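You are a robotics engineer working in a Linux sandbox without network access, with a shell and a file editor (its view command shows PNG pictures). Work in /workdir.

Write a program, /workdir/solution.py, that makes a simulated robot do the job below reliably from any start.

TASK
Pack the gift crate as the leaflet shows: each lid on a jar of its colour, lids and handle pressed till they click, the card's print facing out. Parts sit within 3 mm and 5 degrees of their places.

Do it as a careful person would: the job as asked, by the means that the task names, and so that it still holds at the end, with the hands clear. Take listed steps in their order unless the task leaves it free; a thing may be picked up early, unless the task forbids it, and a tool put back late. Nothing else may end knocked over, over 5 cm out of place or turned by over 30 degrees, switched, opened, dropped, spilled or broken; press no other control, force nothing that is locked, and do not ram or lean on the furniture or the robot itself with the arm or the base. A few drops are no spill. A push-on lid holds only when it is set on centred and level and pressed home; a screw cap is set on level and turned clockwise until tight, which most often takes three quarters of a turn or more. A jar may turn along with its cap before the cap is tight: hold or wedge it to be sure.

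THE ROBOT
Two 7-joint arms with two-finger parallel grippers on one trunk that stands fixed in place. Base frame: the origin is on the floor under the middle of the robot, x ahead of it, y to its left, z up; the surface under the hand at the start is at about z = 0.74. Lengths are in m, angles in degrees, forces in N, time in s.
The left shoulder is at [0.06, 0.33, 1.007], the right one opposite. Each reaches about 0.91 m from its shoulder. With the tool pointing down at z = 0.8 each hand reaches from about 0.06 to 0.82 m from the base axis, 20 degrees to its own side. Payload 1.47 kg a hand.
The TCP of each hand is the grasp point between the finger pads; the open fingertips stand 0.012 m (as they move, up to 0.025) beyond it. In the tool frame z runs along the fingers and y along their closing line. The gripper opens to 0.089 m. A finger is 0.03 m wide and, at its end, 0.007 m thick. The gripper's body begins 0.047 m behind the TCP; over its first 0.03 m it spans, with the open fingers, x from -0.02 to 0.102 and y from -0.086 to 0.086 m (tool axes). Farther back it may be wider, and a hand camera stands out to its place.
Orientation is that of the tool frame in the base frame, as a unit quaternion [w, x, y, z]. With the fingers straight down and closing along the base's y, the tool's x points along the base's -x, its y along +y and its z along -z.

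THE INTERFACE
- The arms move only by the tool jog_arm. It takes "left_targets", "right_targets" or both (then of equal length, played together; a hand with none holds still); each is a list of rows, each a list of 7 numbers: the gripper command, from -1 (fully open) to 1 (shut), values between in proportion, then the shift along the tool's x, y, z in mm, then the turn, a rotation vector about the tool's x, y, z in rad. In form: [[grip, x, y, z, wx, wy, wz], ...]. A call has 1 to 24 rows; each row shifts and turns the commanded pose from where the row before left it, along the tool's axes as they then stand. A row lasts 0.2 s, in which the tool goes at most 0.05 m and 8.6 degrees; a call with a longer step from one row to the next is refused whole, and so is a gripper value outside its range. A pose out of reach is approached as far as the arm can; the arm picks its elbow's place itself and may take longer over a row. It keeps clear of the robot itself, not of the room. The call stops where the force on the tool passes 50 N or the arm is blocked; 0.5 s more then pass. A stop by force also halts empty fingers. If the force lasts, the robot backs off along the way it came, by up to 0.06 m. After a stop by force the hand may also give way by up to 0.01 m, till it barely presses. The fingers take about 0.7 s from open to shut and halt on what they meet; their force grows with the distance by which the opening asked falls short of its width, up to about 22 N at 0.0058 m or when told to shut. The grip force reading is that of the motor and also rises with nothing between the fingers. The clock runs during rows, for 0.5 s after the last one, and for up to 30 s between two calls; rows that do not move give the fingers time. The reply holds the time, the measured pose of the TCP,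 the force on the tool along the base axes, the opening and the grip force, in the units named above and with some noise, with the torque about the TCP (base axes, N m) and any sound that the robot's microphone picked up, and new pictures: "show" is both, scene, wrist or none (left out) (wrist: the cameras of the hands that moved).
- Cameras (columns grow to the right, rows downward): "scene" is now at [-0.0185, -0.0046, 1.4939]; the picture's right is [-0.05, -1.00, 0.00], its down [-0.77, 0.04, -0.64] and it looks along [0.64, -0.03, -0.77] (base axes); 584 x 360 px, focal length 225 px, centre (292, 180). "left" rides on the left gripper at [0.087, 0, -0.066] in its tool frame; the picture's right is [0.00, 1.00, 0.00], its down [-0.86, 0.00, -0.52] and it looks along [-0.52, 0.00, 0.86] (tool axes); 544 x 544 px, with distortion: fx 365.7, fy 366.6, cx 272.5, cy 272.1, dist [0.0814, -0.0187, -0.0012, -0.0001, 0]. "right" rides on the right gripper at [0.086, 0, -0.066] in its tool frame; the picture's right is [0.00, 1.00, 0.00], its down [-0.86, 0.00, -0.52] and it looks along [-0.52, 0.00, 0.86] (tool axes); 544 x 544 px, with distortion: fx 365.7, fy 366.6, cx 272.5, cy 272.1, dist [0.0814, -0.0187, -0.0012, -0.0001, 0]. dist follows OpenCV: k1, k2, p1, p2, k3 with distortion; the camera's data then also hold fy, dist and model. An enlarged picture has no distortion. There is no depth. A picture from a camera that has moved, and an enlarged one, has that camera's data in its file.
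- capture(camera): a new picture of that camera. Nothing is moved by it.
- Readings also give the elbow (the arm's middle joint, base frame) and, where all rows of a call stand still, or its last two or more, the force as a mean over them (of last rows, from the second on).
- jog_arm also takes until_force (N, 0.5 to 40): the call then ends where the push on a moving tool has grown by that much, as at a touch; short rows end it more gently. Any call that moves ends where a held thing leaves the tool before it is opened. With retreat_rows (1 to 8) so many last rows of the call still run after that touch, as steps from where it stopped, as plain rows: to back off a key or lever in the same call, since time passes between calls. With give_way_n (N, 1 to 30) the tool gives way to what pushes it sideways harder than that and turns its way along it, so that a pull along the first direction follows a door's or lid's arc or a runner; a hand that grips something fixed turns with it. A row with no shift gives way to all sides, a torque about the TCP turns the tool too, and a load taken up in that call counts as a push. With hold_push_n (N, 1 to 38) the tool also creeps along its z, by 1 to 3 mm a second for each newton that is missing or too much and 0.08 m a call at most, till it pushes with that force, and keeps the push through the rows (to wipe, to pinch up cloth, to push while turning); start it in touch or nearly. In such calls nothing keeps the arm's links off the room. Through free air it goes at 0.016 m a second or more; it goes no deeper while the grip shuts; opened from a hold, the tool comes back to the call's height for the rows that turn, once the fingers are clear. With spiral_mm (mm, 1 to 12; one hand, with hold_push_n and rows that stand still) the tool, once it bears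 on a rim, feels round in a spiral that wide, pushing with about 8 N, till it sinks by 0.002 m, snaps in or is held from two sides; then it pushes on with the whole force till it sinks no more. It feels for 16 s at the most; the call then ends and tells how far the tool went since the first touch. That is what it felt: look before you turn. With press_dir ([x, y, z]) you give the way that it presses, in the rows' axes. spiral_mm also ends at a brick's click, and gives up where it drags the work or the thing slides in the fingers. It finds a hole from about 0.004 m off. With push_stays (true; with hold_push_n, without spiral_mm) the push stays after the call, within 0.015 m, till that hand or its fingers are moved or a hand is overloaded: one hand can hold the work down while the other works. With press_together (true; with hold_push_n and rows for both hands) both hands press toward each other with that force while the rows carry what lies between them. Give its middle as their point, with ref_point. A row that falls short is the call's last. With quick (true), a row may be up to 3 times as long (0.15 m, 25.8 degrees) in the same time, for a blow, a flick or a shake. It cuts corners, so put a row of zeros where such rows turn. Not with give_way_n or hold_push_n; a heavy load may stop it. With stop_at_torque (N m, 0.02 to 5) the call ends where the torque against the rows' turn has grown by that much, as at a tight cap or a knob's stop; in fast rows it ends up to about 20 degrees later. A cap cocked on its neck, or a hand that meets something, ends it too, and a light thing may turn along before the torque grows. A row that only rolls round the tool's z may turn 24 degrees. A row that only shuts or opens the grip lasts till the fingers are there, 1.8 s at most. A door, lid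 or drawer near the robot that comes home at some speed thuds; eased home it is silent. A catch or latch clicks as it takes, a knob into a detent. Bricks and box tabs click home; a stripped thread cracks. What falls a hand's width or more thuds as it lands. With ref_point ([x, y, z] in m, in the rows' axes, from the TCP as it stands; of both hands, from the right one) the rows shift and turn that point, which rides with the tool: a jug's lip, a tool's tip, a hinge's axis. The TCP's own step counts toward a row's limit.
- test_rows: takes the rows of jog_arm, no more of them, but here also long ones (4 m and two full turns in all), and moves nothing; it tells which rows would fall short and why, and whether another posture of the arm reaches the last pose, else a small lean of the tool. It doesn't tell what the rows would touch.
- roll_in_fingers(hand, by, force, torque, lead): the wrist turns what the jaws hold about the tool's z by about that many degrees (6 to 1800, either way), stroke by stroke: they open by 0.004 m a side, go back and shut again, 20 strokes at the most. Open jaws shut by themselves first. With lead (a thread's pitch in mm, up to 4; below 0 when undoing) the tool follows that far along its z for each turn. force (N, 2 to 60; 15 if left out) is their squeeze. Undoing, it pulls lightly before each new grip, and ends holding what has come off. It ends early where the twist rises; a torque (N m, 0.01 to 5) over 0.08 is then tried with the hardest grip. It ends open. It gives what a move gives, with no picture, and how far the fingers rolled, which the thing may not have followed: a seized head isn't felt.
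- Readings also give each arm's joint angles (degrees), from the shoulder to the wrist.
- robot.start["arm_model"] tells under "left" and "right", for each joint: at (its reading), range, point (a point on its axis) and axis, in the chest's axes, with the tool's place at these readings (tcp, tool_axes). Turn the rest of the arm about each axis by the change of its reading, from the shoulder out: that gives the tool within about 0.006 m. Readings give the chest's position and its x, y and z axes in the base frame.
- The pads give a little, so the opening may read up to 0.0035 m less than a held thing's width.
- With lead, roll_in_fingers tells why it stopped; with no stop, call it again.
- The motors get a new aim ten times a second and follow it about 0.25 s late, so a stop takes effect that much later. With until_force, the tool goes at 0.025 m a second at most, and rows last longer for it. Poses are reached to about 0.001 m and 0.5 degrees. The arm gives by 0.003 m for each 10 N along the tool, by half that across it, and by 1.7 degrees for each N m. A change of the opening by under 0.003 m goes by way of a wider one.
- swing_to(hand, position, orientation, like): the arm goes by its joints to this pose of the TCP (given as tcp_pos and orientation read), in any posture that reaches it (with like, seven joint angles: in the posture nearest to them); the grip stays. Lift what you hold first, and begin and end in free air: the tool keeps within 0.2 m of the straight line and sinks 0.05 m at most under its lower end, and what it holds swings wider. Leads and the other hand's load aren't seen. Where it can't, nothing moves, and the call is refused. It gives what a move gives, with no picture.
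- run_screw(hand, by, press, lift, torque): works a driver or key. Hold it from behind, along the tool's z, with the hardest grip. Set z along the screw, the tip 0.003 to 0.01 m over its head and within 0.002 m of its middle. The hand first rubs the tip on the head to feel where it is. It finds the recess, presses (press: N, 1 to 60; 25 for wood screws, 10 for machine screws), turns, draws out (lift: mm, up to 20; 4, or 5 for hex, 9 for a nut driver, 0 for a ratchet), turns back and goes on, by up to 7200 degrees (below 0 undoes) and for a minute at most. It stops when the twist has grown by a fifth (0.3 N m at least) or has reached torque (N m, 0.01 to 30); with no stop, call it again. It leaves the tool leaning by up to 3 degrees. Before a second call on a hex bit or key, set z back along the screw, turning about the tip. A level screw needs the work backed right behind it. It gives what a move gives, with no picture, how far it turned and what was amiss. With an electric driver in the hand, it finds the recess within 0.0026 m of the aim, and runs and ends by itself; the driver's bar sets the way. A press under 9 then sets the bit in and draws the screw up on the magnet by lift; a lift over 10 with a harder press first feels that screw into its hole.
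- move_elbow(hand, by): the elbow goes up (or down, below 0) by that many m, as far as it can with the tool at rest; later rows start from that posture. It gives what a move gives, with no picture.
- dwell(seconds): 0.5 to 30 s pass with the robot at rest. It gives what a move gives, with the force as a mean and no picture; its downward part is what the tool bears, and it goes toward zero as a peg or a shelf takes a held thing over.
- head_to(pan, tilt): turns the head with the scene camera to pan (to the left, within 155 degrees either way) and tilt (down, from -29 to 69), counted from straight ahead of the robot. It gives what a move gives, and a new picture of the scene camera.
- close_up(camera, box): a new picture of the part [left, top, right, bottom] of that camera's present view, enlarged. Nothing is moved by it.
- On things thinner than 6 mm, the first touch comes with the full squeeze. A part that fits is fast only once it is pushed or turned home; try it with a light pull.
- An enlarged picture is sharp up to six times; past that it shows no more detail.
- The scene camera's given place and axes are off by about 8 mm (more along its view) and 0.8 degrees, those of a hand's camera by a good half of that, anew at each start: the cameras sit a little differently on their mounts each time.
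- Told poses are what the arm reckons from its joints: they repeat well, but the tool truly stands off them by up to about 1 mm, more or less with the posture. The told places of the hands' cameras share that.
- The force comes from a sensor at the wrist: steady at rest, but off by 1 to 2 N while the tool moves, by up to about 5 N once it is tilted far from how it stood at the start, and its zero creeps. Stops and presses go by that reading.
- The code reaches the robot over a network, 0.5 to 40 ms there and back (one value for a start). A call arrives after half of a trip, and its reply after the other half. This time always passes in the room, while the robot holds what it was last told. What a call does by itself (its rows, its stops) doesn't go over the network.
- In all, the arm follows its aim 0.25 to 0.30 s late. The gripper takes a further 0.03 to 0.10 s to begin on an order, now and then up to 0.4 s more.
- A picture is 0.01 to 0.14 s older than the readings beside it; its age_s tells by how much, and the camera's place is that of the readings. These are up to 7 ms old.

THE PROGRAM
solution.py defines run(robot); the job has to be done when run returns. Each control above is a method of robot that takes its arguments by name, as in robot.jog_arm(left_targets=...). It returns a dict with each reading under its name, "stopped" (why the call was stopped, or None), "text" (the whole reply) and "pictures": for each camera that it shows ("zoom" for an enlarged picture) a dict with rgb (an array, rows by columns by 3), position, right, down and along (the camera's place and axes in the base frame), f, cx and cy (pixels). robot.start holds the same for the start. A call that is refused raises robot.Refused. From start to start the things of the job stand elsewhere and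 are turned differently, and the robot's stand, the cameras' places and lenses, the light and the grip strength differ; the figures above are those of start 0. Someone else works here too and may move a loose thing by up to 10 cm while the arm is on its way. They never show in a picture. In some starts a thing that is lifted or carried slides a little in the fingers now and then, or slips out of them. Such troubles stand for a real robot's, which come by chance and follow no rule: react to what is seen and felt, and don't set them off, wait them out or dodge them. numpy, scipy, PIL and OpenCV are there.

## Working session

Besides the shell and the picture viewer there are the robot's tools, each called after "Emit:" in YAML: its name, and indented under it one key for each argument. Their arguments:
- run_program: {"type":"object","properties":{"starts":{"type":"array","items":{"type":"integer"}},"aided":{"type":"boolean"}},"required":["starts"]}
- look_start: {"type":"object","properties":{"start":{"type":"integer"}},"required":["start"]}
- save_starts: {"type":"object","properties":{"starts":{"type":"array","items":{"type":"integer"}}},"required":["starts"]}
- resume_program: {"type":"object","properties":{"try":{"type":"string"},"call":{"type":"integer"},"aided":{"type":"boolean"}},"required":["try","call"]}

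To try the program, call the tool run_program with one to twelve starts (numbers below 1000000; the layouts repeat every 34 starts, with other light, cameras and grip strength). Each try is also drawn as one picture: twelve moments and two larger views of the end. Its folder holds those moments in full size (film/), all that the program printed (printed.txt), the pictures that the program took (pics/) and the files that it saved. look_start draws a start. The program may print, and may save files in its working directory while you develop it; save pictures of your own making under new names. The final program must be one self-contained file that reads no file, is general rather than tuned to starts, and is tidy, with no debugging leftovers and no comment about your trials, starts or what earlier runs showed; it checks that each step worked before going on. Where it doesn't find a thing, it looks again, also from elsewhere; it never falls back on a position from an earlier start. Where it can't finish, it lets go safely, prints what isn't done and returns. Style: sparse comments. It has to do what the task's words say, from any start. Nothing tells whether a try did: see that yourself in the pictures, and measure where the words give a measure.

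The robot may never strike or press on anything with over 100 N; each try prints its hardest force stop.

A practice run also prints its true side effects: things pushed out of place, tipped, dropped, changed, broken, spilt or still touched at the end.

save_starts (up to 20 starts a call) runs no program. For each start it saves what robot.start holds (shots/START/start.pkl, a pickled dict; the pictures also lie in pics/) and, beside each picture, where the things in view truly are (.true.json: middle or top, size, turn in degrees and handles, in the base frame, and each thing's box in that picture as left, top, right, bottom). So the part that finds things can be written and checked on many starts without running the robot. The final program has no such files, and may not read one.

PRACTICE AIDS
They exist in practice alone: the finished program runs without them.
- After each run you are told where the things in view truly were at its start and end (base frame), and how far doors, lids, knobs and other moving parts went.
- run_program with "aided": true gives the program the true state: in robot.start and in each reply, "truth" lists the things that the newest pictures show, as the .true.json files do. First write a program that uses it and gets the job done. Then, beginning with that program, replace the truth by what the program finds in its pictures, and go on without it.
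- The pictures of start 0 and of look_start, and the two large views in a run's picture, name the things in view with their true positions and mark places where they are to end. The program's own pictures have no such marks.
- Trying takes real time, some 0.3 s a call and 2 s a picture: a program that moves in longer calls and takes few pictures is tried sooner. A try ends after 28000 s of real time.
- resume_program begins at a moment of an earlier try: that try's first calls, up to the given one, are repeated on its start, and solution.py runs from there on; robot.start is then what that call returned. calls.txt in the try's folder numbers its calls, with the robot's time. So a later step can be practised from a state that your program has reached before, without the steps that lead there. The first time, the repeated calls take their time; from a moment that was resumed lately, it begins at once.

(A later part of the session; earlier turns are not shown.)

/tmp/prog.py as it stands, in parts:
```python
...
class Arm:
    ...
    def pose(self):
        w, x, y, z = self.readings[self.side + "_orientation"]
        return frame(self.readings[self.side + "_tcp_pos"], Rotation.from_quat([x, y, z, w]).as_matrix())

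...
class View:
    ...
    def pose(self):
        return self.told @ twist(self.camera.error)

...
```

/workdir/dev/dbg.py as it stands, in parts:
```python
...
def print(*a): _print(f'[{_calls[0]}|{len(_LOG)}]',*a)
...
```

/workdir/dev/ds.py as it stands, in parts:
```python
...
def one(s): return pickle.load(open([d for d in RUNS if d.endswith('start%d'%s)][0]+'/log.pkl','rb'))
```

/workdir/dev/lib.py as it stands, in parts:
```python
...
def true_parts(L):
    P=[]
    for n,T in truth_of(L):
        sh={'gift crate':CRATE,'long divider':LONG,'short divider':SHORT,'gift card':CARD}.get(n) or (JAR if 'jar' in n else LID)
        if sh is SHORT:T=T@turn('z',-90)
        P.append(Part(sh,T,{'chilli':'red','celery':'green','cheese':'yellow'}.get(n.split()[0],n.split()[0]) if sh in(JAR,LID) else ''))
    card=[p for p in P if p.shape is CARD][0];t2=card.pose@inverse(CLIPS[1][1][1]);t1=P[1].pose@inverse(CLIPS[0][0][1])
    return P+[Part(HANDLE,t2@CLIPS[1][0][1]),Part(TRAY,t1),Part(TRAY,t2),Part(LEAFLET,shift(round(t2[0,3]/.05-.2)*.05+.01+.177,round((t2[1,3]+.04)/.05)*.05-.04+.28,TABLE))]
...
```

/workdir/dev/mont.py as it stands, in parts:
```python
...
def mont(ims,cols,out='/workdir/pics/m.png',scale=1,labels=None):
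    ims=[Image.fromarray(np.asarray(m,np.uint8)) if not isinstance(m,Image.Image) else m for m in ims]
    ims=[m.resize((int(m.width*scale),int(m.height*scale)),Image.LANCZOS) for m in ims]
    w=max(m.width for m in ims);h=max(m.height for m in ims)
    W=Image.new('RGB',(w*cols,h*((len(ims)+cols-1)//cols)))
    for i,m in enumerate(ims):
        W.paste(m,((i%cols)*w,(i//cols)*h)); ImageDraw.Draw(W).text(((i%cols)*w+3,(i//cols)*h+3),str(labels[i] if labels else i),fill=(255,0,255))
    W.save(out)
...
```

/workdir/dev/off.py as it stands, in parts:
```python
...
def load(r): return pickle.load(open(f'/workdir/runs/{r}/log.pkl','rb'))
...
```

```bash
cd /workdir; cat dev/mont.py; ls runs/036_start32/pics | grep -v json | grep -v zoom | tail -22 | tr '\n' ' '; echo; sed -n 735,800p runs/036_start32/calls.txt | tr '\n' ';'; echo; ls runs/036_start150/pics | grep -v json | grep -v zoom | tail -22| tr '\n' ' '; echo;  sed -n 470,560p runs/036_start150/calls.txt | tr '\n' ';'; cat dev/p6_hunt.py; cat dev/dbg.py
```

```text
import sys,pickle,numpy as np
from PIL import Image, ImageDraw
def mont(ims,cols,out='/workdir/pics/m.png',scale=1,labels=None):
    ims=[Image.fromarray(np.asarray(m,np.uint8)) if not isinstance(m,Image.Image) else m for m in ims]
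    ims=[m.resize((int(m.width*scale),int(m.height*scale)),Image.LANCZOS) for m in ims]
    w=max(m.width for m in ims);h=max(m.height for m in ims)
    W=Image.new('RGB',(w*cols,h*((len(ims)+cols-1)//cols)))
    for i,m in enumerate(ims):
        W.paste(m,((i%cols)*w,(i//cols)*h)); ImageDraw.Draw(W).text(((i%cols)*w+3,(i//cols)*h+3),str(labels[i] if labels else i),fill=(255,0,255))
    W.save(out)
if __name__=='__main__':
    L=pickle.load(open(sys.argv[1]+'/log.pkl','rb'))
    idx=[int(a) for a in sys.argv[3:]] or range(len(L))
    mont([L[i]['pic']['rgb'] for i in idx],int(sys.argv[2]),labels=list(idx))
658_right.png 673_left.png 681_right.png 689_right.png 700_right.png 711_right.png 725_left.png 734_right.png 745_right.png 755_right.png 766_right.png 787_left.png 797_left.png 810_left.png 830_right.png 837_right.png 848_right.png 865_right.png 875_right.png 892_right.png 896_right.png 900_right.png 
735 1238.2 s jog_arm;736 1239.8 s jog_arm;737 1240.5 s jog_arm;738 1241.5 s dwell;739 1241.6 s capture;740 1242.5 s jog_arm;741 1244.1 s jog_arm;742 1244.9 s jog_arm;743 1245.6 s jog_arm;744 1246.4 s jog_arm;745 1247.1 s jog_arm;746 1248.7 s jog_arm;747 1249.6 s jog_arm;748 1251.4 s jog_arm;749 1252.7 s move_elbow;750 1255.5 s jog_arm;751 1256.5 s dwell;752 1256.5 s capture;753 1258.6 s jog_arm;754 1260.5 s jog_arm;755 1261.3 s jog_arm;756 1264.9 s jog_arm;757 1265.7 s jog_arm;758 1268.0 s jog_arm;759 1270.6 s jog_arm;760 1271.5 s jog_arm;761 1273.1 s jog_arm;762 1273.9 s jog_arm;763 1276.1 s jog_arm;764 1276.9 s move_elbow;765 1281.1 s jog_arm;766 1282.3 s swing_to;767 1283.2 s move_elbow;768 1287.2 s jog_arm;769 1288.9 s jog_arm;770 1290.0 s dwell;771 1290.0 s capture;772 1293.5 s jog_arm;773 1294.5 s jog_arm;774 1295.2 s jog_arm;775 1300.2 s jog_arm;776 1301.0 s jog_arm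;777 1302.0 s dwell;778 1302.0 s capture;779 1303.0 s jog_arm;780 1304.5 s jog_arm;781 1305.3 s jog_arm;782 1306.1 s jog_arm;783 1307.6 s jog_arm;784 1308.5 s jog_arm;785 1310.3 s jog_arm;786 1311.2 s move_elbow;787 1313.8 s jog_arm;788 1314.8 s dwell;789 1314.8 s capture;790 1316.8 s jog_arm;791 1318.8 s jog_arm;792 1319.5 s jog_arm;793 1320.3 s jog_arm;794 1323.9 s jog_arm;795 1324.6 s jog_arm;796 1326.6 s jog_arm;797 1329.0 s jog_arm;798 1329.9 s jog_arm;799 1331.5 s jog_arm;800 1332.2 s jog_arm;
356_right.png 364_left.png 392_right.png 398_right.png 407_right.png 425_right.png 434_right.png 444_right.png 461_right.png 470_right.png 481_right.png 502_left.png 508_left.png 520_left.png 524_left.png 529_left.png 543_right.png 549_right.png 559_right.png 575_right.png 585_right.png 598_right.png 
470 918.1 s dwell;471 918.1 s capture;472 919.0 s move_elbow;473 923.3 s jog_arm;474 924.4 s dwell;475 924.4 s capture;476 925.3 s move_elbow;477 929.6 s jog_arm;478 930.7 s dwell;479 930.7 s capture;480 961.4 s jog_arm;481 962.3 s move_elbow;482 966.1 s jog_arm;483 967.1 s swing_to;484 967.1 s close_up;485 967.1 s close_up;486 967.1 s close_up;487 967.2 s close_up;488 983.0 s move_elbow;489 987.4 s jog_arm;490 988.6 s jog_arm;491 989.6 s dwell;492 989.6 s capture;493 994.7 s jog_arm;494 995.9 s jog_arm;495 996.6 s jog_arm;496 998.0 s jog_arm;497 999.0 s dwell;498 999.0 s capture;499 999.9 s jog_arm;500 1002.9 s jog_arm;501 1003.6 s jog_arm;502 1005.3 s jog_arm;503 1007.1 s jog_arm;504 1008.4 s jog_arm;505 1009.6 s move_elbow;506 1012.2 s jog_arm;507 1013.2 s dwell;508 1013.2 s capture;509 1015.2 s jog_arm;510 1019.1 s jog_arm;511 1019.9 s jog_arm;512 1020.7 s jog_arm;513 1024.0 s jog_arm;514 1028.0 s jog_arm;515 1030.3 s jog_arm;516 1031.2 s jog_arm;517 1032.8 s jog_arm;518 1033.5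 s jog_arm;519 1037.9 s move_elbow;520 1040.2 s jog_arm;521 1041.2 s jog_arm;522 1042.2 s dwell;523 1042.2 s capture;524 1045.3 s jog_arm;525 1046.3 s jog_arm;526 1047.1 s jog_arm;527 1048.4 s jog_arm;528 1049.2 s jog_arm;529 1049.9 s jog_arm;530 1050.7 s jog_arm;531 1051.4 s jog_arm;532 1052.4 s dwell;533 1052.5 s capture;534 1053.4 s jog_arm;535 1056.3 s jog_arm;536 1057.1 s jog_arm;537 1057.9 s jog_arm;538 1058.6 s jog_arm;539 1059.4 s jog_arm;540 1060.9 s jog_arm;541 1062.6 s jog_arm;542 1064.0 s jog_arm;543 1065.0 s move_elbow;544 1067.1 s jog_arm;545 1068.1 s dwell;546 1068.1 s capture;547 1070.2 s jog_arm;548 1074.1 s jog_arm;549 1074.9 s jog_arm;550 1075.7 s jog_arm;551 1079.2 s jog_arm;552 1083.2 s jog_arm;553 1085.6 s jog_arm;554 1086.6 s jog_arm;555 1088.1 s jog_arm;556 1088.9 s jog_arm;557 1103.0 s jog_arm;558 1103.8 s move_elbow;559 1107.7 s jog_arm;560 1108.8 s swing_to;

# ---------------------------------------------------------------- finding a part that has fallen

def coats(shape, colour):
    if shape is JAR:
        return [(drum(26, (12, 47)), [colour]), (drum(17, (52, 80)), ["sticks"])]
    return [(s, {LID: [colour], CARD: ["brown", "sticks", "lettered"]}.get(shape, ["brown"])) for s in shape.solids]


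def stray_colour(view, colours, things):
    """For each pixel: 1 where it has a colour that no known thing accounts for, down to -1 where it surely has not."""
    mask = np.any([view.masks[colour] for colour in colours], axis=0)
    weights = np.where(mask, 1, -0.8).astype(np.float32)
    for thing in things:
        covered = view.covered(thing.solids)
        alike = thing.shape is LEAFLET or mask[covered].sum() > 0.25 * covered.sum()
        weights[covered & (alike | ~mask)] = -0.1
    weights[mask & (view.footprints == 0)] = -0.1
    blobs = cv2.connectedComponents((weights > 0).astype(np.uint8))[1]
    too_large = np.bincount(blobs.ravel(), view.footprints.ravel()) > 0.018
    weights[(weights > 0) & too_large[blobs]] = -0.1
    weights[view.covered(view.body)] = weights[[0, -1]] = weights[:, [0, -1]] = 0
    return weights


class Hunt:
    """The search for a part in views from several sides, first by its colour, then by its edges."""

    def __init__(self, part, views, things):
        self.part, self.shape, self.views = part, part.shape, views
        self.others = [s for thing in things for s in thing.solids]
        self.rng = np.random.default_rng(0)
        solids = coats(part.shape, part.colour)
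        self.hub = solids[0][0].pose
        self.stride = np.r_[1, 1, 1, 1.2 / np.abs(self.shape.skin - self.hub[:3, 3]).max(0)[[2, 0, 0]].clip(0.025)]
        self.layers = []
        for solid, colours in solids:
            points, areas = solid.at(inverse(self.hub)).facets(0.011)
            wall = (areas[:, 2] == 0) | (part.shape is not JAR)
            self.layers.append((points[wall], areas[wall], [stray_colour(view, colours, things) for view in views]))

    def covering(self, R, hubs):
        """How much stray colour (square metres) the part covers in each of many poses."""
        total = 0
        for points, areas, maps in self.layers:
            placed = (points @ R.transpose(0, 2, 1) + hubs[:, None]).astype(np.float32)
            total -= 0.3 * np.maximum(0, TABLE - placed[..., 2].min(1))
            for view, weights in zip(self.views, maps):
                toward = np.einsum("nij,ni->nj", R, unit(view.eye - hubs))
                total += (np.maximum(toward @ areas.T, 0) * view.read(weights, placed)).sum(1)
        return total

    def guesses(self, count=500):
        """Poses round the part's last one that cover much stray colour; they get fewer and better."""
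        rng = self.rng
        spots = [*self.part.middle[:2], TABLE] + rng.uniform((-0.2, -0.2, 0), (0.2, 0.2, 0.135), (300000, 3))
        votes = sum(view.read(weights, spots) for view, weights in zip(self.views, self.layers[0][2]))
        distances = np.linalg.norm(spots - self.part.middle, axis=1)
        hubs = spots[np.argsort(3 * distances - votes - rng.random(len(spots)))[:count]]
        resting = np.c_[rng.choice((0, 0, 90, -90, 180), count), np.zeros(count), rng.uniform(0, 360, count)]
        scatter = rng.choice((1, 30), (count, 1)) * rng.normal(size=(count, 3))
        R = Rotation.from_euler("xyz", resting + scatter, degrees=True).as_matrix()
        best = self.covering(R, hubs)
        for sizes in np.geomspace(0.02, 0.003, 600).reshape(4, -1):
            for size in sizes:
                steps = size * self.stride * rng.standard_t(2, (count, 6)) * rng.random((count, 1))
                steps *= rng.random((count, 6)) < 0.4
                turned = R @ Rotation.from_rotvec(steps[:, 3:]).as_matrix()
                shifted = hubs + np.einsum("nij,nj->ni", R, steps[:, :3])
                score = self.covering(turned, shifted)
                better = score > best
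                R[better], hubs[better], best[better] = turned[better], shifted[better], score[better]
            fittest = np.tile(np.argsort(-best)[:count // 2], 2)
            R, hubs, best = R[fittest], hubs[fittest], best[fittest]
            yield from (frame(hubs[i], R[i]) for i in range(0, count // 2, 5))

    def refined(self, hub, reach=4):
        """Merit, the hub's pose and the share of the outline found, after a fit to the edges."""
        reaches = [r for r in (14, 8, 4, 2.5, 1.5) if r <= reach]
        T, share, count = fit(self.shape, hub @ inverse(self.hub), self.views, self.others, freedom(5, 5), reaches)
        hub, free = T @ self.hub, clearance(apply(T, [*self.shape.skin, self.hub[:3, 3]]), self.others) > -0.006
        area = self.covering(hub[None, :3, :3], hub[None, :3, 3])[0]
        return free * max(area, 0) * count * max(share - 0.3, 0) ** 2, hub, share * min(1, count / 80)

    def result(self):
        shape, fits = self.shape, [self.refined(hub) for hub in self.guesses()]
        for _, hub, _ in sorted(fits, key=lambda f: -f[0])[:8]:
            fits += [self.refined(hub @ turn("x", 180)), self.refined(hub, 8), self.refined(hub, 14)]
        for size in np.geomspace(0.006, 0.001, 100):
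            fits.sort(key=lambda f: -f[0])
            nudge = twist(size * self.stride * self.rng.normal(size=6))
            fits.append(self.refined(fits[self.rng.integers(5)][1] @ nudge, self.rng.choice((4, 8, 14))))
        merit, hub, share = max(fits, key=lambda f: f[0])
        poses = [hub @ inverse(self.hub) @ flip for flip in shape.flips[:1 if shape in (JAR, HANDLE) else 4]]
        return max(poses, key=self.likelihood), share * (merit > 0 and hub[0, 3] > TABLE_EDGE)

    def likelihood(self, T):
        return right_way_round(self.shape, T, self.views, self.others) + T[2, 2] - apart(T, self.part.pose)[1] / 90


# ---- dev only
import pickle, time, traceback
_LOG=[];_calls=[0]
class _Spy:
    def __init__(s,r): s._r=r;s.start=r.start;s.Refused=r.Refused;s.last=None
    def __getattr__(s,n):
        f=getattr(s._r,n)
        def g(**k):
            r=f(**k);_calls[0]+=1;s.last=r;_TRACE.append((_calls[0],n,k,{a:b for a,b in r.items() if a not in('pictures','truth')}))
            if 'left the tool' in str(r.get('stopped')):
                h='left' if 'left hand' in r['stopped'] else 'right';print('  SLIP',r['t'],'taken at',_taken[0],'now',r[h+'_tcp_pos'],'in',[f.name for f in traceback.extract_stack()[-6:-2]])
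            elif (r.get('stopped') and 'changed by as much' not in r['stopped']) or r.get('heard','snap')!='snap': print(f'    {n} t={r["t"]}',str(r.get('stopped'))[:110],r.get('heard',''))
            return r
        return g
_print=print
_NOTES=[];_TRACE=[]
def note(tag,*a):
    t=f'[{_calls[0]}|{len(_LOG)}] {tag} '+' '.join(str(np.round(x,2 if isinstance(x,float) and abs(x)<=1 else 1)) if isinstance(x,(float,np.ndarray)) else str(x) for x in a);_NOTES.append(t)
    if {'TRUE':lambda:np.abs(a[1]).max()>6,'confirm':lambda:a[1]<.62 or np.abs(a[2]).max()>6,'take':lambda:abs(a[1])>1,'crate':lambda:a[0]<.65,'packed':lambda:a[1]<.55,'pressed':lambda:a[1]>1,'press':lambda:a[3]>12 or a[1]>3,'inspect':lambda:np.abs(a).max(initial=0)>1.6,
        'load':lambda:a[1]<.65 or np.abs(a[2]).max()>3 or a[3]>2}.get(tag,lambda:True)(): _print(t)
_taken=[0];_take=Packer.take
def _take2(self,part,pick):
    r=_take(self,part,pick);_taken[0]=(pick.arm.readings['t'],pick.arm.readings[pick.arm.side+'_tcp_pos']);return r
Packer.take=_take2
_again=Scout.look_again
def _again2(self,lost):
    try: _again(self,lost)
    finally:
        tr=self.robot.last.get('truth') or []
        m=[(s.name,c) for s,c in self.bench.missing()];o=[(t["name"],t["centre"],t["tilt"]) for t in tr if t["tilt"]>5]
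        if m or o: print("  missing",m,o)
Scout.look_again=_again2
for _n in ('hand_over','put_down','straighten'):
    def _w(self,*a,_f=getattr(Packer,_n),_n=_n): print(_n,a[0].load if _n!='straighten' else a[0]);return _f(self,*a)
    setattr(Packer,_n,_w)
def print(*a): _print(f'[{_calls[0]}|{len(_LOG)}]',*a)
_look=Scout.look
def _look2(self,arm,wide=True):
    v=_look(self,arm,wide);r=self.robot.last
    _LOG.append(dict(call=_calls[0],tag=traceback.extract_stack()[-2].name+('' if wide else '_close'),side=arm.side,pic=r['pictures'][arm.side],tool=arm.pose,opening=arm.opening,mount=arm.camera.mount,error=arm.camera.error.copy(),white=arm.camera.white,
        load=arm.load and (arm.load.shape.name,arm.load.colour),grasp=arm.grip and inverse(arm.grip.pose),other=(lambda o:o.load and (o.load.shape.name,o.pose,o.grip.pose,o.opening))(self.other(arm)),truth=r.get('truth'),joints=arm.readings[arm.side+'_joint angles'],crate=self.bench.crate.pose,parts=[(p.shape.name,p.colour,p.pose,p.place) for p in self.bench.parts+self.bench.trays+self.bench.furniture]))
    if arm.load and r.get('truth'):
        T=arm.load_pose;sh=arm.load.shape;c=apply(T,[0,0,{JAR:.0425,LID:.006,CARD:.028}.get(sh,.02)])
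        for t in r['truth']:
            d=(np.array(t['centre'])-c)@arm.pose[:3,:3]*1000
            if sh.name.split()[-1] in t['name'].split() and 3.5<np.linalg.norm(d)<40: note('TRUE',arm.load,d,t['tilt'])
    return v
Scout.look=_look2
def _final(spy):
    r=spy.capture(camera='scene');tr=r.get('truth')
    if not tr: return
    c=[t for t in tr if 'crate' in t['name']][0];C=frame((*c['centre'][:2],TABLE))@turn('z',c['yaw'])@shift(0,.0036,0);out=[];worst=0
    goals={'long':[(0,0,27)],'short':[(32,0,27),(-32,0,27)],'chilli':[(-64,32,49.5),(-64,-32,49.5)],'celery':[(0,32,49.5),(0,-32,49.5)],'cheese':[(64,32,49.5),(64,-32,49.5)],
      'red':[(-64,32,89),(-64,-32,89)],'green':[(0,32,89),(0,-32,89)],'yellow':[(64,32,89),(64,-32,89)],'card':[(0,-71.1,40)]}
    for t in tr:
        g=[goals[w] for w in t['name'].split() if w in goals]
        if g:
            d=min((apply(inverse(C),t['centre'])*1000-x for x in g[0]),key=np.linalg.norm);worst=max(worst,np.linalg.norm(d))
            if np.linalg.norm(d)>2.4 or t['tilt']>2: out.append(f"{t['name']} {d.round(0)} tilt {t['tilt']}")
    print('FINAL',len(tr),f'worst {worst:.1f}',out if len(out)<5 else f'{len(out)} out')
_run=run
def run(robot):
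    t=time.process_time()
    spy=_Spy(robot)
    try: _run(spy)
    except Exception: print(traceback.format_exc()[-500:])
    try: _final(spy)
    except Exception: print(traceback.format_exc()[-300:])
    print(f'calls {_calls[0]} cpu {time.process_time()-t:.0f}')
    pickle.dump(_LOG,open('log.pkl','wb'));pickle.dump(_TRACE,open('trace.pkl','wb'));open('notes.txt','w').write('\n'.join(_NOTES))
```

```bash
cd /workdir; sed -n 800,845p runs/036_start32/calls.txt | tr '\n' ';'; echo; python - <<'E'
import sys,json; sys.path.insert(0,'dev')
from mont import mont
from PIL import Image
import numpy as np
fs=[('32','830_right'),('32','837_right'),('32','848_right'),('32','892_right'),('32','896_right'),('32','900_right'),('150','502_left'),('150','508_left'),('150','520_left')]
for s,f in fs:
    j=json.load(open(f'runs/036_start{s}/pics/{f}.json'));print(s,f,{k:j[k] for k in j if k in('position','along','t','time')})
mont([Image.open(f'runs/036_start{s}/pics/{f}.png').convert('RGB') for s,f in fs],3,scale=.8,labels=[s+' '+f for s,f in fs])
E
```

```text
800 1332.2 s jog_arm;801 1334.3 s move_elbow;802 1339.1 s jog_arm;803 1340.3 s jog_arm;804 1341.3 s dwell;805 1341.3 s capture;806 1344.0 s jog_arm;807 1344.9 s jog_arm;808 1345.7 s jog_arm;809 1351.1 s jog_arm;810 1351.8 s jog_arm;811 1352.6 s jog_arm;812 1353.4 s jog_arm;813 1354.2 s jog_arm;814 1355.2 s dwell;815 1355.2 s capture;816 1356.2 s jog_arm;817 1357.7 s jog_arm;818 1359.2 s jog_arm;819 1360.3 s jog_arm;820 1362.1 s jog_arm;821 1363.1 s move_elbow;822 1364.2 s jog_arm;823 1365.0 s jog_arm;824 1365.8 s move_elbow;825 1369.9 s jog_arm;826 1370.8 s swing_to;827 1370.9 s close_up;828 1371.8 s move_elbow;829 1377.2 s jog_arm;830 1378.2 s jog_arm;831 1379.2 s dwell;832 1379.3 s capture;833 1380.2 s move_elbow;834 1384.6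 s jog_arm;835 1385.6 s dwell;836 1385.6 s capture;837 1386.5 s move_elbow;838 1391.1 s jog_arm;839 1392.1 s dwell;840 1392.1 s capture;841 1422.9 s jog_arm;842 1423.8 s move_elbow;843 1428.0 s jog_arm;844 1428.9 s swing_to;845 1429.0 s close_up;
32 830_right {'position': [0.6543, -0.1664, 0.9382], 'along': [-0.1573, -0.6001, -0.7843]}
32 837_right {'position': [0.655, -0.1665, 0.8427], 'along': [-0.1572, -0.5966, -0.787]}
32 848_right {'position': [0.6019, 0.1194, 0.9405], 'along': [0.3318, -0.5241, -0.7844]}
32 892_right {'position': [0.7371, -0.5336, 0.9277], 'along': [0.2387, 0.8401, -0.487]}
32 896_right {'position': [0.9099, -0.273, 1.099], 'along': [-0.0157, -0.0049, -0.9998]}
32 900_right {'position': [0.7023, -0.0338, 0.9281], 'along': [0.3574, -0.8013, -0.4798]}
150 502_left {'position': [0.9256, 0.1939, 0.9928], 'along': [0.0669, -0.0124, -0.9977]}
150 508_left {'position': [0.9218, 0.1942, 0.9596], 'along': [0.0673, -0.0084, -0.9977]}
150 520_left {'position': [0.7531, 0.4753, 0.928], 'along': [0.1667, -0.8604, -0.4815]}
```

View /workdir/pics/m.png

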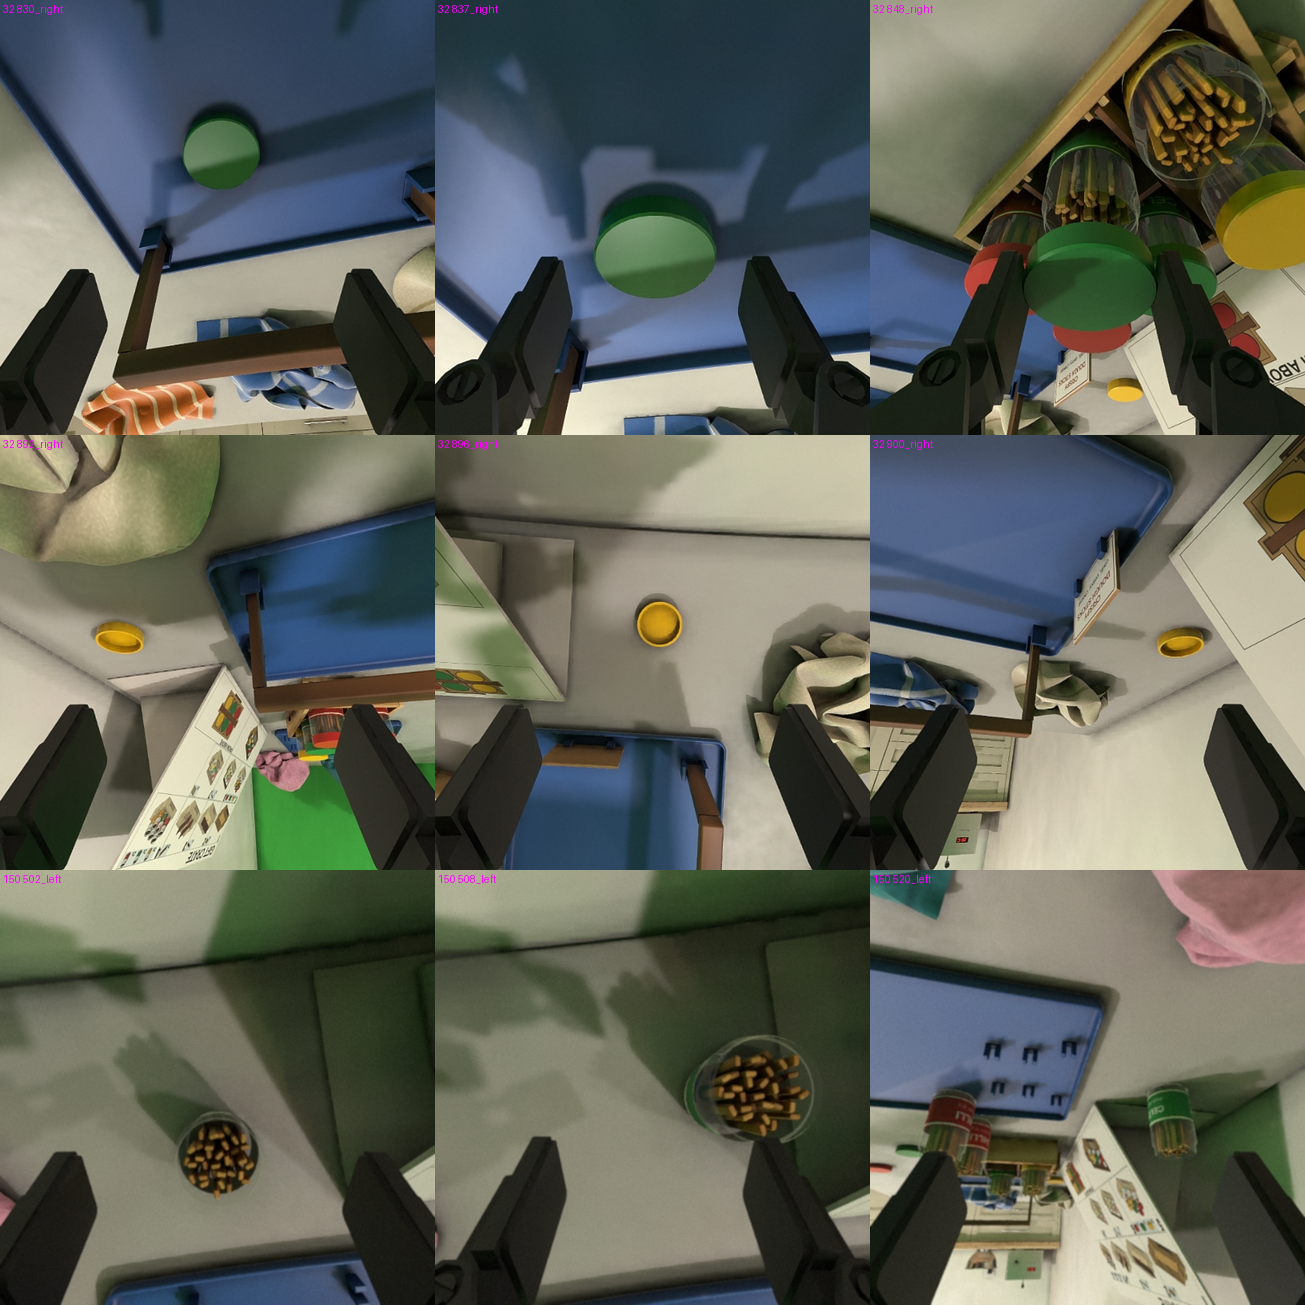

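```bash
cd /workdir; cat dev/p4_shape.py | sed -n 95,200p; cat dev/mock.py; cat dev/t55.py; cat dev/ed.py; cat dev/build.sh
```

```text
class Turned:
    side = None

    def __init__(self, shape, pose):
        self.shape, self.pose, self.solids = shape, pose, shape.at(pose)

    def outline(self, T, view, others=()):
        points, tangents, white = self.shape.outline(T @ self.pose, view, others)
        return apply(self.pose, points), tangents @ self.pose[:3, :3].T, white


BOTH = (1, -1)
LEANING = turn("y", -60)

CRATE = Shape(
    "crate",
    [block(100, 68, (0, 7)), block(46, (-77, -68), (0, 25))]
    + [s for k in BOTH for s in (block(100.5, (62 * k, 68.6 * k), (0, 48)), block((93.9 * k, 100.5 * k), 68, (0, 48)),
                                 block((100 * k, 113 * k), 16, (0, 47)))],
    [rectangle(100.5, 68.6, 48), rectangle(93.9, 62.0, 48)])
FAR_CRATE = Shape(      # from afar the grain can pass for a rim, so the foot and the corners count too
    "crate", CRATE.solids[:1] + CRATE.solids[2:],
    CRATE.lines + [polyline((100.5 * j, 68.6 * k, 0), (100.5 * j, 68.6 * k, 48), spacing=3) for j in BOTH for k in BOTH]
    + [polyline((-100, 68.6 * k, 0), (100, 68.6 * k, 0), spacing=2, facing=(0, k, 0)) for k in BOTH]
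    + [polyline((100.5 * k, -68, 0), (100.5 * k, 68, 0), spacing=2, facing=(k, 0, 0)) for k in BOTH])
TRAY = Shape(
    "tray",
    [block(140, 125, (0, 4))] + [s for k in BOTH for s in (block(140, (121.5 * k, 125 * k), (0, 12)),
                                                           block((136.5 * k, 140 * k), 125, (0, 12)))],
    [polyline(*ends, spacing=8) for k in BOTH for ends in (((-128, 125 * k, 11), (128, 125 * k, 11)),
                                                           ((140 * k, -113, 11), (140 * k, 113, 11)))])
LEAFLET = Shape(
    "leaflet",
    [block((0, 297), 210, (-30, 0)).at(LEANING), block((90, 150), 210, (0, 150)), block((45, 150), 210, (0, 75))],
    [moved(LEANING, rectangle((1, 297), 210, 0, spacing=10))])
WALL = Shape("wall", [block((190, 300), 1500, (0, 800))], [])
LONG = Shape("long divider", [block(93, 2, (0, 40))], plate(93, 4, 40, 2), marks=slot(32, 38, 20) + slot(-32, 38, 20))
SHORT = Shape("short divider", [block(61, 2, (0, 40))], plate(61, 4, 40, 2), marks=slot(0, 2, 20))
CARD = Shape("card", [block(40, 1.5, (0, 56))], plate(40, 3, 56))
HANDLE = Shape(
    "handle",
    [block(109, 9, (107, 119))] + [block((101.5 * k, 109.5 * k), 9, (0, 107)) for k in BOTH],
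    [line for k in BOTH for line in (polyline((-108, 8.7 * k, 119), (108, 8.7 * k, 119), facing=(0, -k, 0.3)),
                                     polyline((-108, 8.7 * k, 107), (108, 8.7 * k, 107), facing=(0, k, 0)),
                                     polyline((108.5 * k, -8, 119), (108.5 * k, 8, 119), spacing=1.5))]
    + [polyline((u * j, 8.9 * k, 102), (u * j, 8.9 * k, 25), spacing=6)
       for u in (101.5, 109.5) for j in BOTH for k in BOTH])
JAR = Shape(
    "jar", [drum(26, (0, 73)), drum(23.5, (73, 85))],
    [circle(26.3, 47.3, 1, 96, white=True), circle(26.3, 11.4, 1, 32, white=True), circle(26.3, 50, -1, 40)],
    opaque=[drum(26, (8, 49)), drum(20, (49, 80))], side=(26.3, 8, 70),
    paint=[circle(26, z, 1, 36) for z in (16, 26, 42)], bare=[circle(26, 60, 1, 36), circle(29, -3, 1, 36)])
STICKS = [circle(radius, 82, 0, 9) for radius in (5, 11)] + [circle(20, z, 1, 24) for z in (62, 74)]
LID = Shape(
    "lid", [drum(26.5, (0, 12))],
    [circle(25.5, 12, 1), circle(26.5, 0, 1), circle(26.5, 11, -1, 64), moved(turn("x", 180), circle(26.5, 0, -1)),
     circle(23.8, 0)],
    side=(26.5, 1, 11),
    paint=[circle(radius, 12, 0, radius) for radius in (7, 15, 23)],
    bare=[circle(33, 12, -1, 36), circle(33, 0, 1, 36)])
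PADS = Shape("fingertips", [], [polyline(*ends, spacing=1.5) for k in BOTH for ends in (
    ((12, 44.85 * k, 11.4), (-14, 44.85 * k, 11.4)), ((-15.6, 44.85 * k, 10), (-15.6, 44.85 * k, -17)),
    ((15, 51.9 * k, 12), (15, 51.9 * k, -4)), ((15, 44.4 * k, 10.3), (15, 52.9 * k, 10.3)))])

COLOURS = ("red", "green", "yellow")
ACROSS, UPSIDE_DOWN = turn("z", -90), LID.flips[1]
CLIPS = ([(LONG, shift(0.118, 0, 0.006) @ ACROSS), (SHORT, shift(0.081, 0, 0.006) @ ACROSS),
          (SHORT, shift(0.044, 0, 0.006) @ ACROSS)],
         [(HANDLE, shift(0, -0.088, 0.006)), (CARD, shift(0.122, 0.036, 0.006) @ ACROSS)])
TRAYS = [Shape("tray", TRAY.solids + clips, TRAY.lines) for clips in (
    [block(6, 4, (4, 18)).at(shift(x, y * k))
     for x, y in ((0.118, 0.063), (0.081, 0.042), (0.044, 0.042)) for k in BOTH],
    [block((99 * k, 115 * k), (-102, -74), (4, 28)) for k in BOTH]
    + [block((116, 128), (y - 4, y + 4), (4, 21)) for y in (12, 60)])]


@dataclass(eq=False)
class Part:
    shape: Shape
    pose: np.ndarray
    colour: str = ""
    quality: float = 1.0
    blur: float = 0.01
    place: np.ndarray = None    # its pose in the crate's axes, once it is packed
    tray: "Part" = None         # the tray in whose clip it stands
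    astray: bool = False        # it has fallen, and may lie in any way

    def __str__(self):
        return f"{self.colour} {self.shape.name}".strip()

    @property
    def solids(self):
        return self.shape.at(self.pose)

    @property
    def middle(self):
        return apply(self.pose, self.shape.middle)

    @property
    def foot(self):
        return apply(self.pose, self.shape.skin)[:, 2].min()
# logic test without pictures: perception replaced by the truth
from lib import *
class Refused(Exception): pass
class Mock:
    Refused=Refused
    def __init__(s):
        s.T={'left':tool_pose((.41,.21,1.03),0),'right':tool_pose((.43,-.17,1.06),0)};s.w={'left':.0888,'right':.0888};s.n=0;s.pk=None
        pic=dict(right=[1,0,0],down=[0,1,0],along=[0,0,1],position=[0,0,0])
        s.start={**FR.start,**s.rd(),'chest position':[0,0,1.007],'pictures':{'left':pic,'right':pic}}
    def rd(s,**k):
        d={'stopped':None,'t':0,**k};s.n+=1
        for h in s.T:
            x,y,z,w=Rotation.from_matrix(s.T[h][:3,:3]).as_quat();d[h+'_orientation']=[w,x,y,z];d[h+'_tcp_pos']=s.T[h][:3,3].tolist();d[h+'_width']=s.w[h]
        return d
    def jog_arm(s,left_targets=None,right_targets=None,until_force=None):
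        h='left' if left_targets else 'right';arm=s.pk.arms[h=='right'];rows=left_targets or right_targets;assert len(rows)<=24
        for r in rows:
            assert np.linalg.norm(r[1:4])<=50 and np.linalg.norm(r[4:])<np.radians(8.6),r
            s.T[h]=s.T[h]@twist([*np.divide(r[1:4],1000),*r[4:]]);s.w[h]=max((1-r[0])*.0444,s.hold.get(h,0) if r[0]>-1 else 0)
            if until_force and arm.load:
                P=s.T[h]@inverse(arm.grip.pose);g=[p for st in s.pk.steps for p in st if not p.part and str(p)==str(arm.load) and np.linalg.norm((s.pk.bench.crate.pose@p.pose-P)[:2,3])<.004]
                z=(s.pk.bench.crate.pose@g[0].pose)[2,3] if g else TABLE
                if P[2,3]<z: s.T[h]=shift(z=z-P[2,3])@s.T[h];return s.rd(stopped='touch',heard='snap')
        return s.rd()
    def swing_to(s,hand,position,orientation,like):
        s.T[hand]=frame(position,Rotation.from_quat(orientation[1:]+orientation[:1]).as_matrix());return s.rd()
    def move_elbow(s,**k): return s.rd()
    hold={}
class P2(Packer):
    def look(s,arm,wide=True):
        if wide and not arm.load: arm.open_to(MAX_OPENING)
        return type('V',(),{'shows':lambda s,p:np.ones(len(p),bool)})()
    def get_bearings(s,pan): s.park()
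    def survey(s,*a,**k): pass
    def look_at_tray(s,*a,**k): pass
    def look_again(s,lost): s.park()
    def confirm(s,*a): pass
    def measure_crate(s,*a): pass
    def measure_packed(s,place,v):
        if place.shape is LID and not getattr(s,'once',0): s.once=1;s.settle_in(place,shift(.003)@place.part.pose)
        return True
    def measure_load(s,*a,**k): pass
    def show_load(s,arm):
        try: Packer.show_load(s,arm)
        except (AttributeError,TypeError):
            o=s.other(arm);print('  show: clearance',round(clearance(apply(o.pose,o.points),hand_solids(arm.pose,arm.opening),.2),3),np.round(o.posture(o.pose),2),np.round(arm.posture(arm.pose),2))
    def take(s,part,pick): s.robot.hold[pick.arm.side]=pick.grip.width;return Packer.take(s,part,pick)
    def put_down(s,arm,T): print('put down',arm.load,T[:2,3]);Packer.put_down(s,arm,T)
    def hand_over(s,arm,*a): print("hand over",arm.load);Packer.hand_over(s,arm,*a)
Bench.update=lambda s,v:None
def mock(s):
    P=true_parts(one(s));R=Mock();pk=P2(R);R.pk=pk;B=pk.bench
    for a in pk.arms:a.camera.mount=frame((.087,0,-.066),np.array([[0,1,0],[-.855,0,-.519],[-.519,0,.855]]).T)
    B.crate=P[0];B.trays=[Part(sh,p.pose) for sh,p in zip(TRAYS,[p for p in P if p.shape is TRAY])];B.furniture=[P[-1],Part(WALL,frame(P[-1].pose[:3,3]))];B.parts=[p for p in P[1:] if p.shape not in(TRAY,LEAFLET)]
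    for sh,c in B.missing():
        xy=max(((x,y) for x in np.arange(.35,.6,.03) for y in np.arange(-.4,.3,.03)),key=lambda p:clearance(np.array([[*p,.75]]),B.solids(),.2));B.parts.append(Part(sh,shift(*xy,TABLE),c))
    return pk
if __name__=='__main__':
  for s in map(int,sys.argv[1:]):
    pk=mock(s);t=time.time();pk.work();print(s,'calls',pk.robot.n,round(time.time()-t))
from t53 import *
import io,contextlib
def card_job(s,x,y,yaw):
    pk=setup(s,x,y,yaw);B=pk.bench;sk=apply(B.crate.pose,CRATE.skin)
    if clearance(sk,B.solids(B.crate,*B.parts))<.003: return None
    c0=B.crate.pose;out=io.StringIO();t=time.time();log=[]
    D=pk.drag
    def drag(arm,T,o,m,f): log.append((arm.side,np.round((m@B.crate.pose-B.crate.pose)[:2,3]*1000).tolist(),round(heading(m))));pk.robot.hold[arm.side]=.018;D(arm,T,o,m,f)
    pk.drag=drag
    with contextlib.redirect_stdout(out):
        try: pk.work();pk.put_back();ok=not vacant(pk.places)
        except Trouble as e: ok=False;print(e)
    o=out.getvalue()
    return ok,o.count('hand over'),[l for l in o.splitlines() if 'Trying' in l][:1],log,round(time.time()-t)
if __name__=='__main__':
    print(card_job(4,.664,.033,101))
def sub(f,a,b):
    s=open(f).read();assert s.count(a)==1,(f,s.count(a),a[:60]);open(f,'w').write(s.replace(a,b))
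def span_(f,a,z,b):
    s=open(f).read();assert s.count(a)==1,(f,s.count(a),a);i=s.index(a);j=s.index(z,i+len(a)) if z else len(s);open(f,'w').write(s[:i]+b+s[j:])
#!/bin/sh
# dbg [extra]: debug build; no argument: clean build (lines that start with note( are left out)
cd /workdir/dev
if [ "$1" = dbg ]; then cat p[0-9]_*.py dbg.py $2 > ../solution.py; else cat p[0-9]_*.py | grep -v '^ *note(' > ../solution.py; fi
python -m py_compile ../solution.py && wc -l ../solution.py
```

```bash
cd /workdir; python - <<'E'
import sys,json; sys.path.insert(0,'dev')
from mont import mont
from PIL import Image
import numpy as np
fs=[('32','865_right'),('32','875_right'),('150','524_left'),('150','529_left')]
for s,f in fs:
    j=json.load(open(f'runs/036_start{s}/pics/{f}.json'));print(s,f,{k:j[k] for k in j if k in('position','along','t','time')})
mont([Image.open(f'runs/036_start{s}/pics/{f}.png').convert('RGB') for s,f in fs],2,scale=1,labels=[s+' '+f for s,f in fs])
E
```

```text
32 865_right {'position': [0.922, -0.2742, 0.9942], 'along': [0.1882, -0.0235, -0.9818]}
32 875_right {'position': [0.9251, -0.272, 0.8934], 'along': [0.1905, -0.0024, -0.9817]}
150 524_left {'position': [0.9016, 0.1957, 1.1002], 'along': [-0.0154, 0.0071, -0.9999]}
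150 529_left {'position': [0.6752, -0.0242, 0.9292], 'along': [0.4188, 0.7691, -0.4829]}
```

View /workdir/pics/m.png

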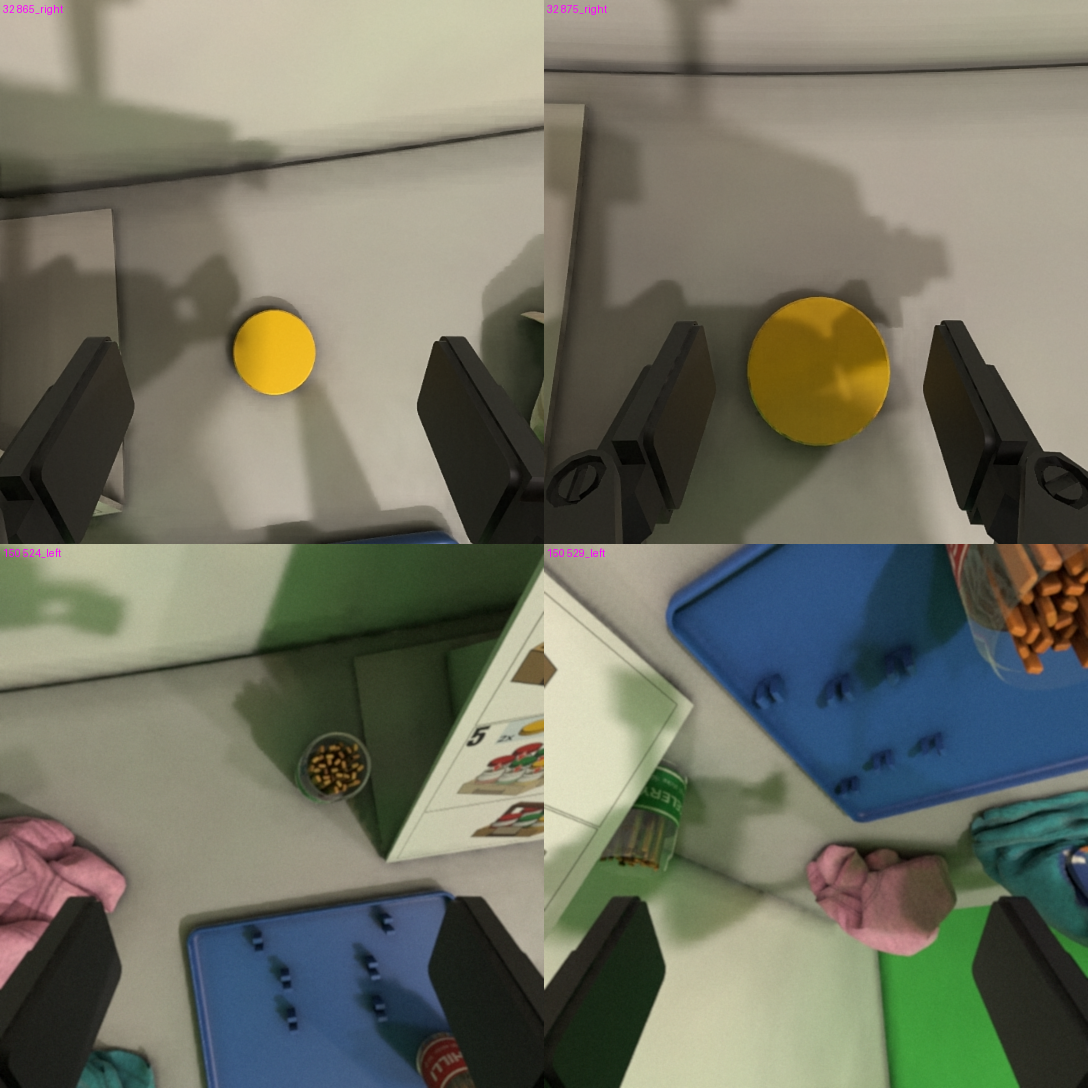

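```bash
cd /workdir/dev; nproc; cat ds.py | head -30; cat t53.py; ls /workdir/shots | sort -n | tr '\n' ' '; python - <<'E'
from lib import *
for s in (14,32):
    try:
        P=true_parts(one(s));print(s,P[-1].pose[:3,3])
    except Exception as e: print(s,e)
E
```

```text
2
import glob,pickle,re
RUNS=sorted([d for d in glob.glob('/workdir/runs/01[123]_start*')],key=lambda d:int(d.split('start')[1])%34)
def data():
    for d in RUNS: yield int(d.split('start')[1]),pickle.load(open(d+'/log.pkl','rb'))
def one(s): return pickle.load(open([d for d in RUNS if d.endswith('start%d'%s)][0]+'/log.pkl','rb'))
# card-only planning over crate poses
from mock import *
def setup(s,x,y,yaw,lx=None):
    pk=mock(s);B=pk.bench;B.crate.pose=shift(x,y,TABLE)@turn('z',yaw)@shift(0,.0036,0)
    for pl in pk.places[:-1]:
        p=next(p for p in B.loose(pl.shape) if p.colour==pl.colour);pl.part=p;p.tray=None;pk.settle_in(pl,B.crate.pose@pl.pose)
    return pk
if __name__=='__main__':
    import json
    for t in json.load(open('/workdir/shots/29/pics/000_scene.true.json'))['things']: print(t['name'],t['centre'],t['yaw'])
    for s in [0,1,2,3,4,5,6,7,8,9,14,44,45,46,47,49,50,51,52,53]:
        B=mock(s).bench;print(s,B.crate.pose[:2,3],round(heading(B.crate.pose)),B.loose(CARD)[0].pose[:2,3],B.furniture[0].pose[:2,3])
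0 1 2 3 4 5 6 7 8 9 10 11 12 13 14 15 16 17 18 19 29 14 [ 0.837 -0.11   0.74 ]
32 list index out of range
```

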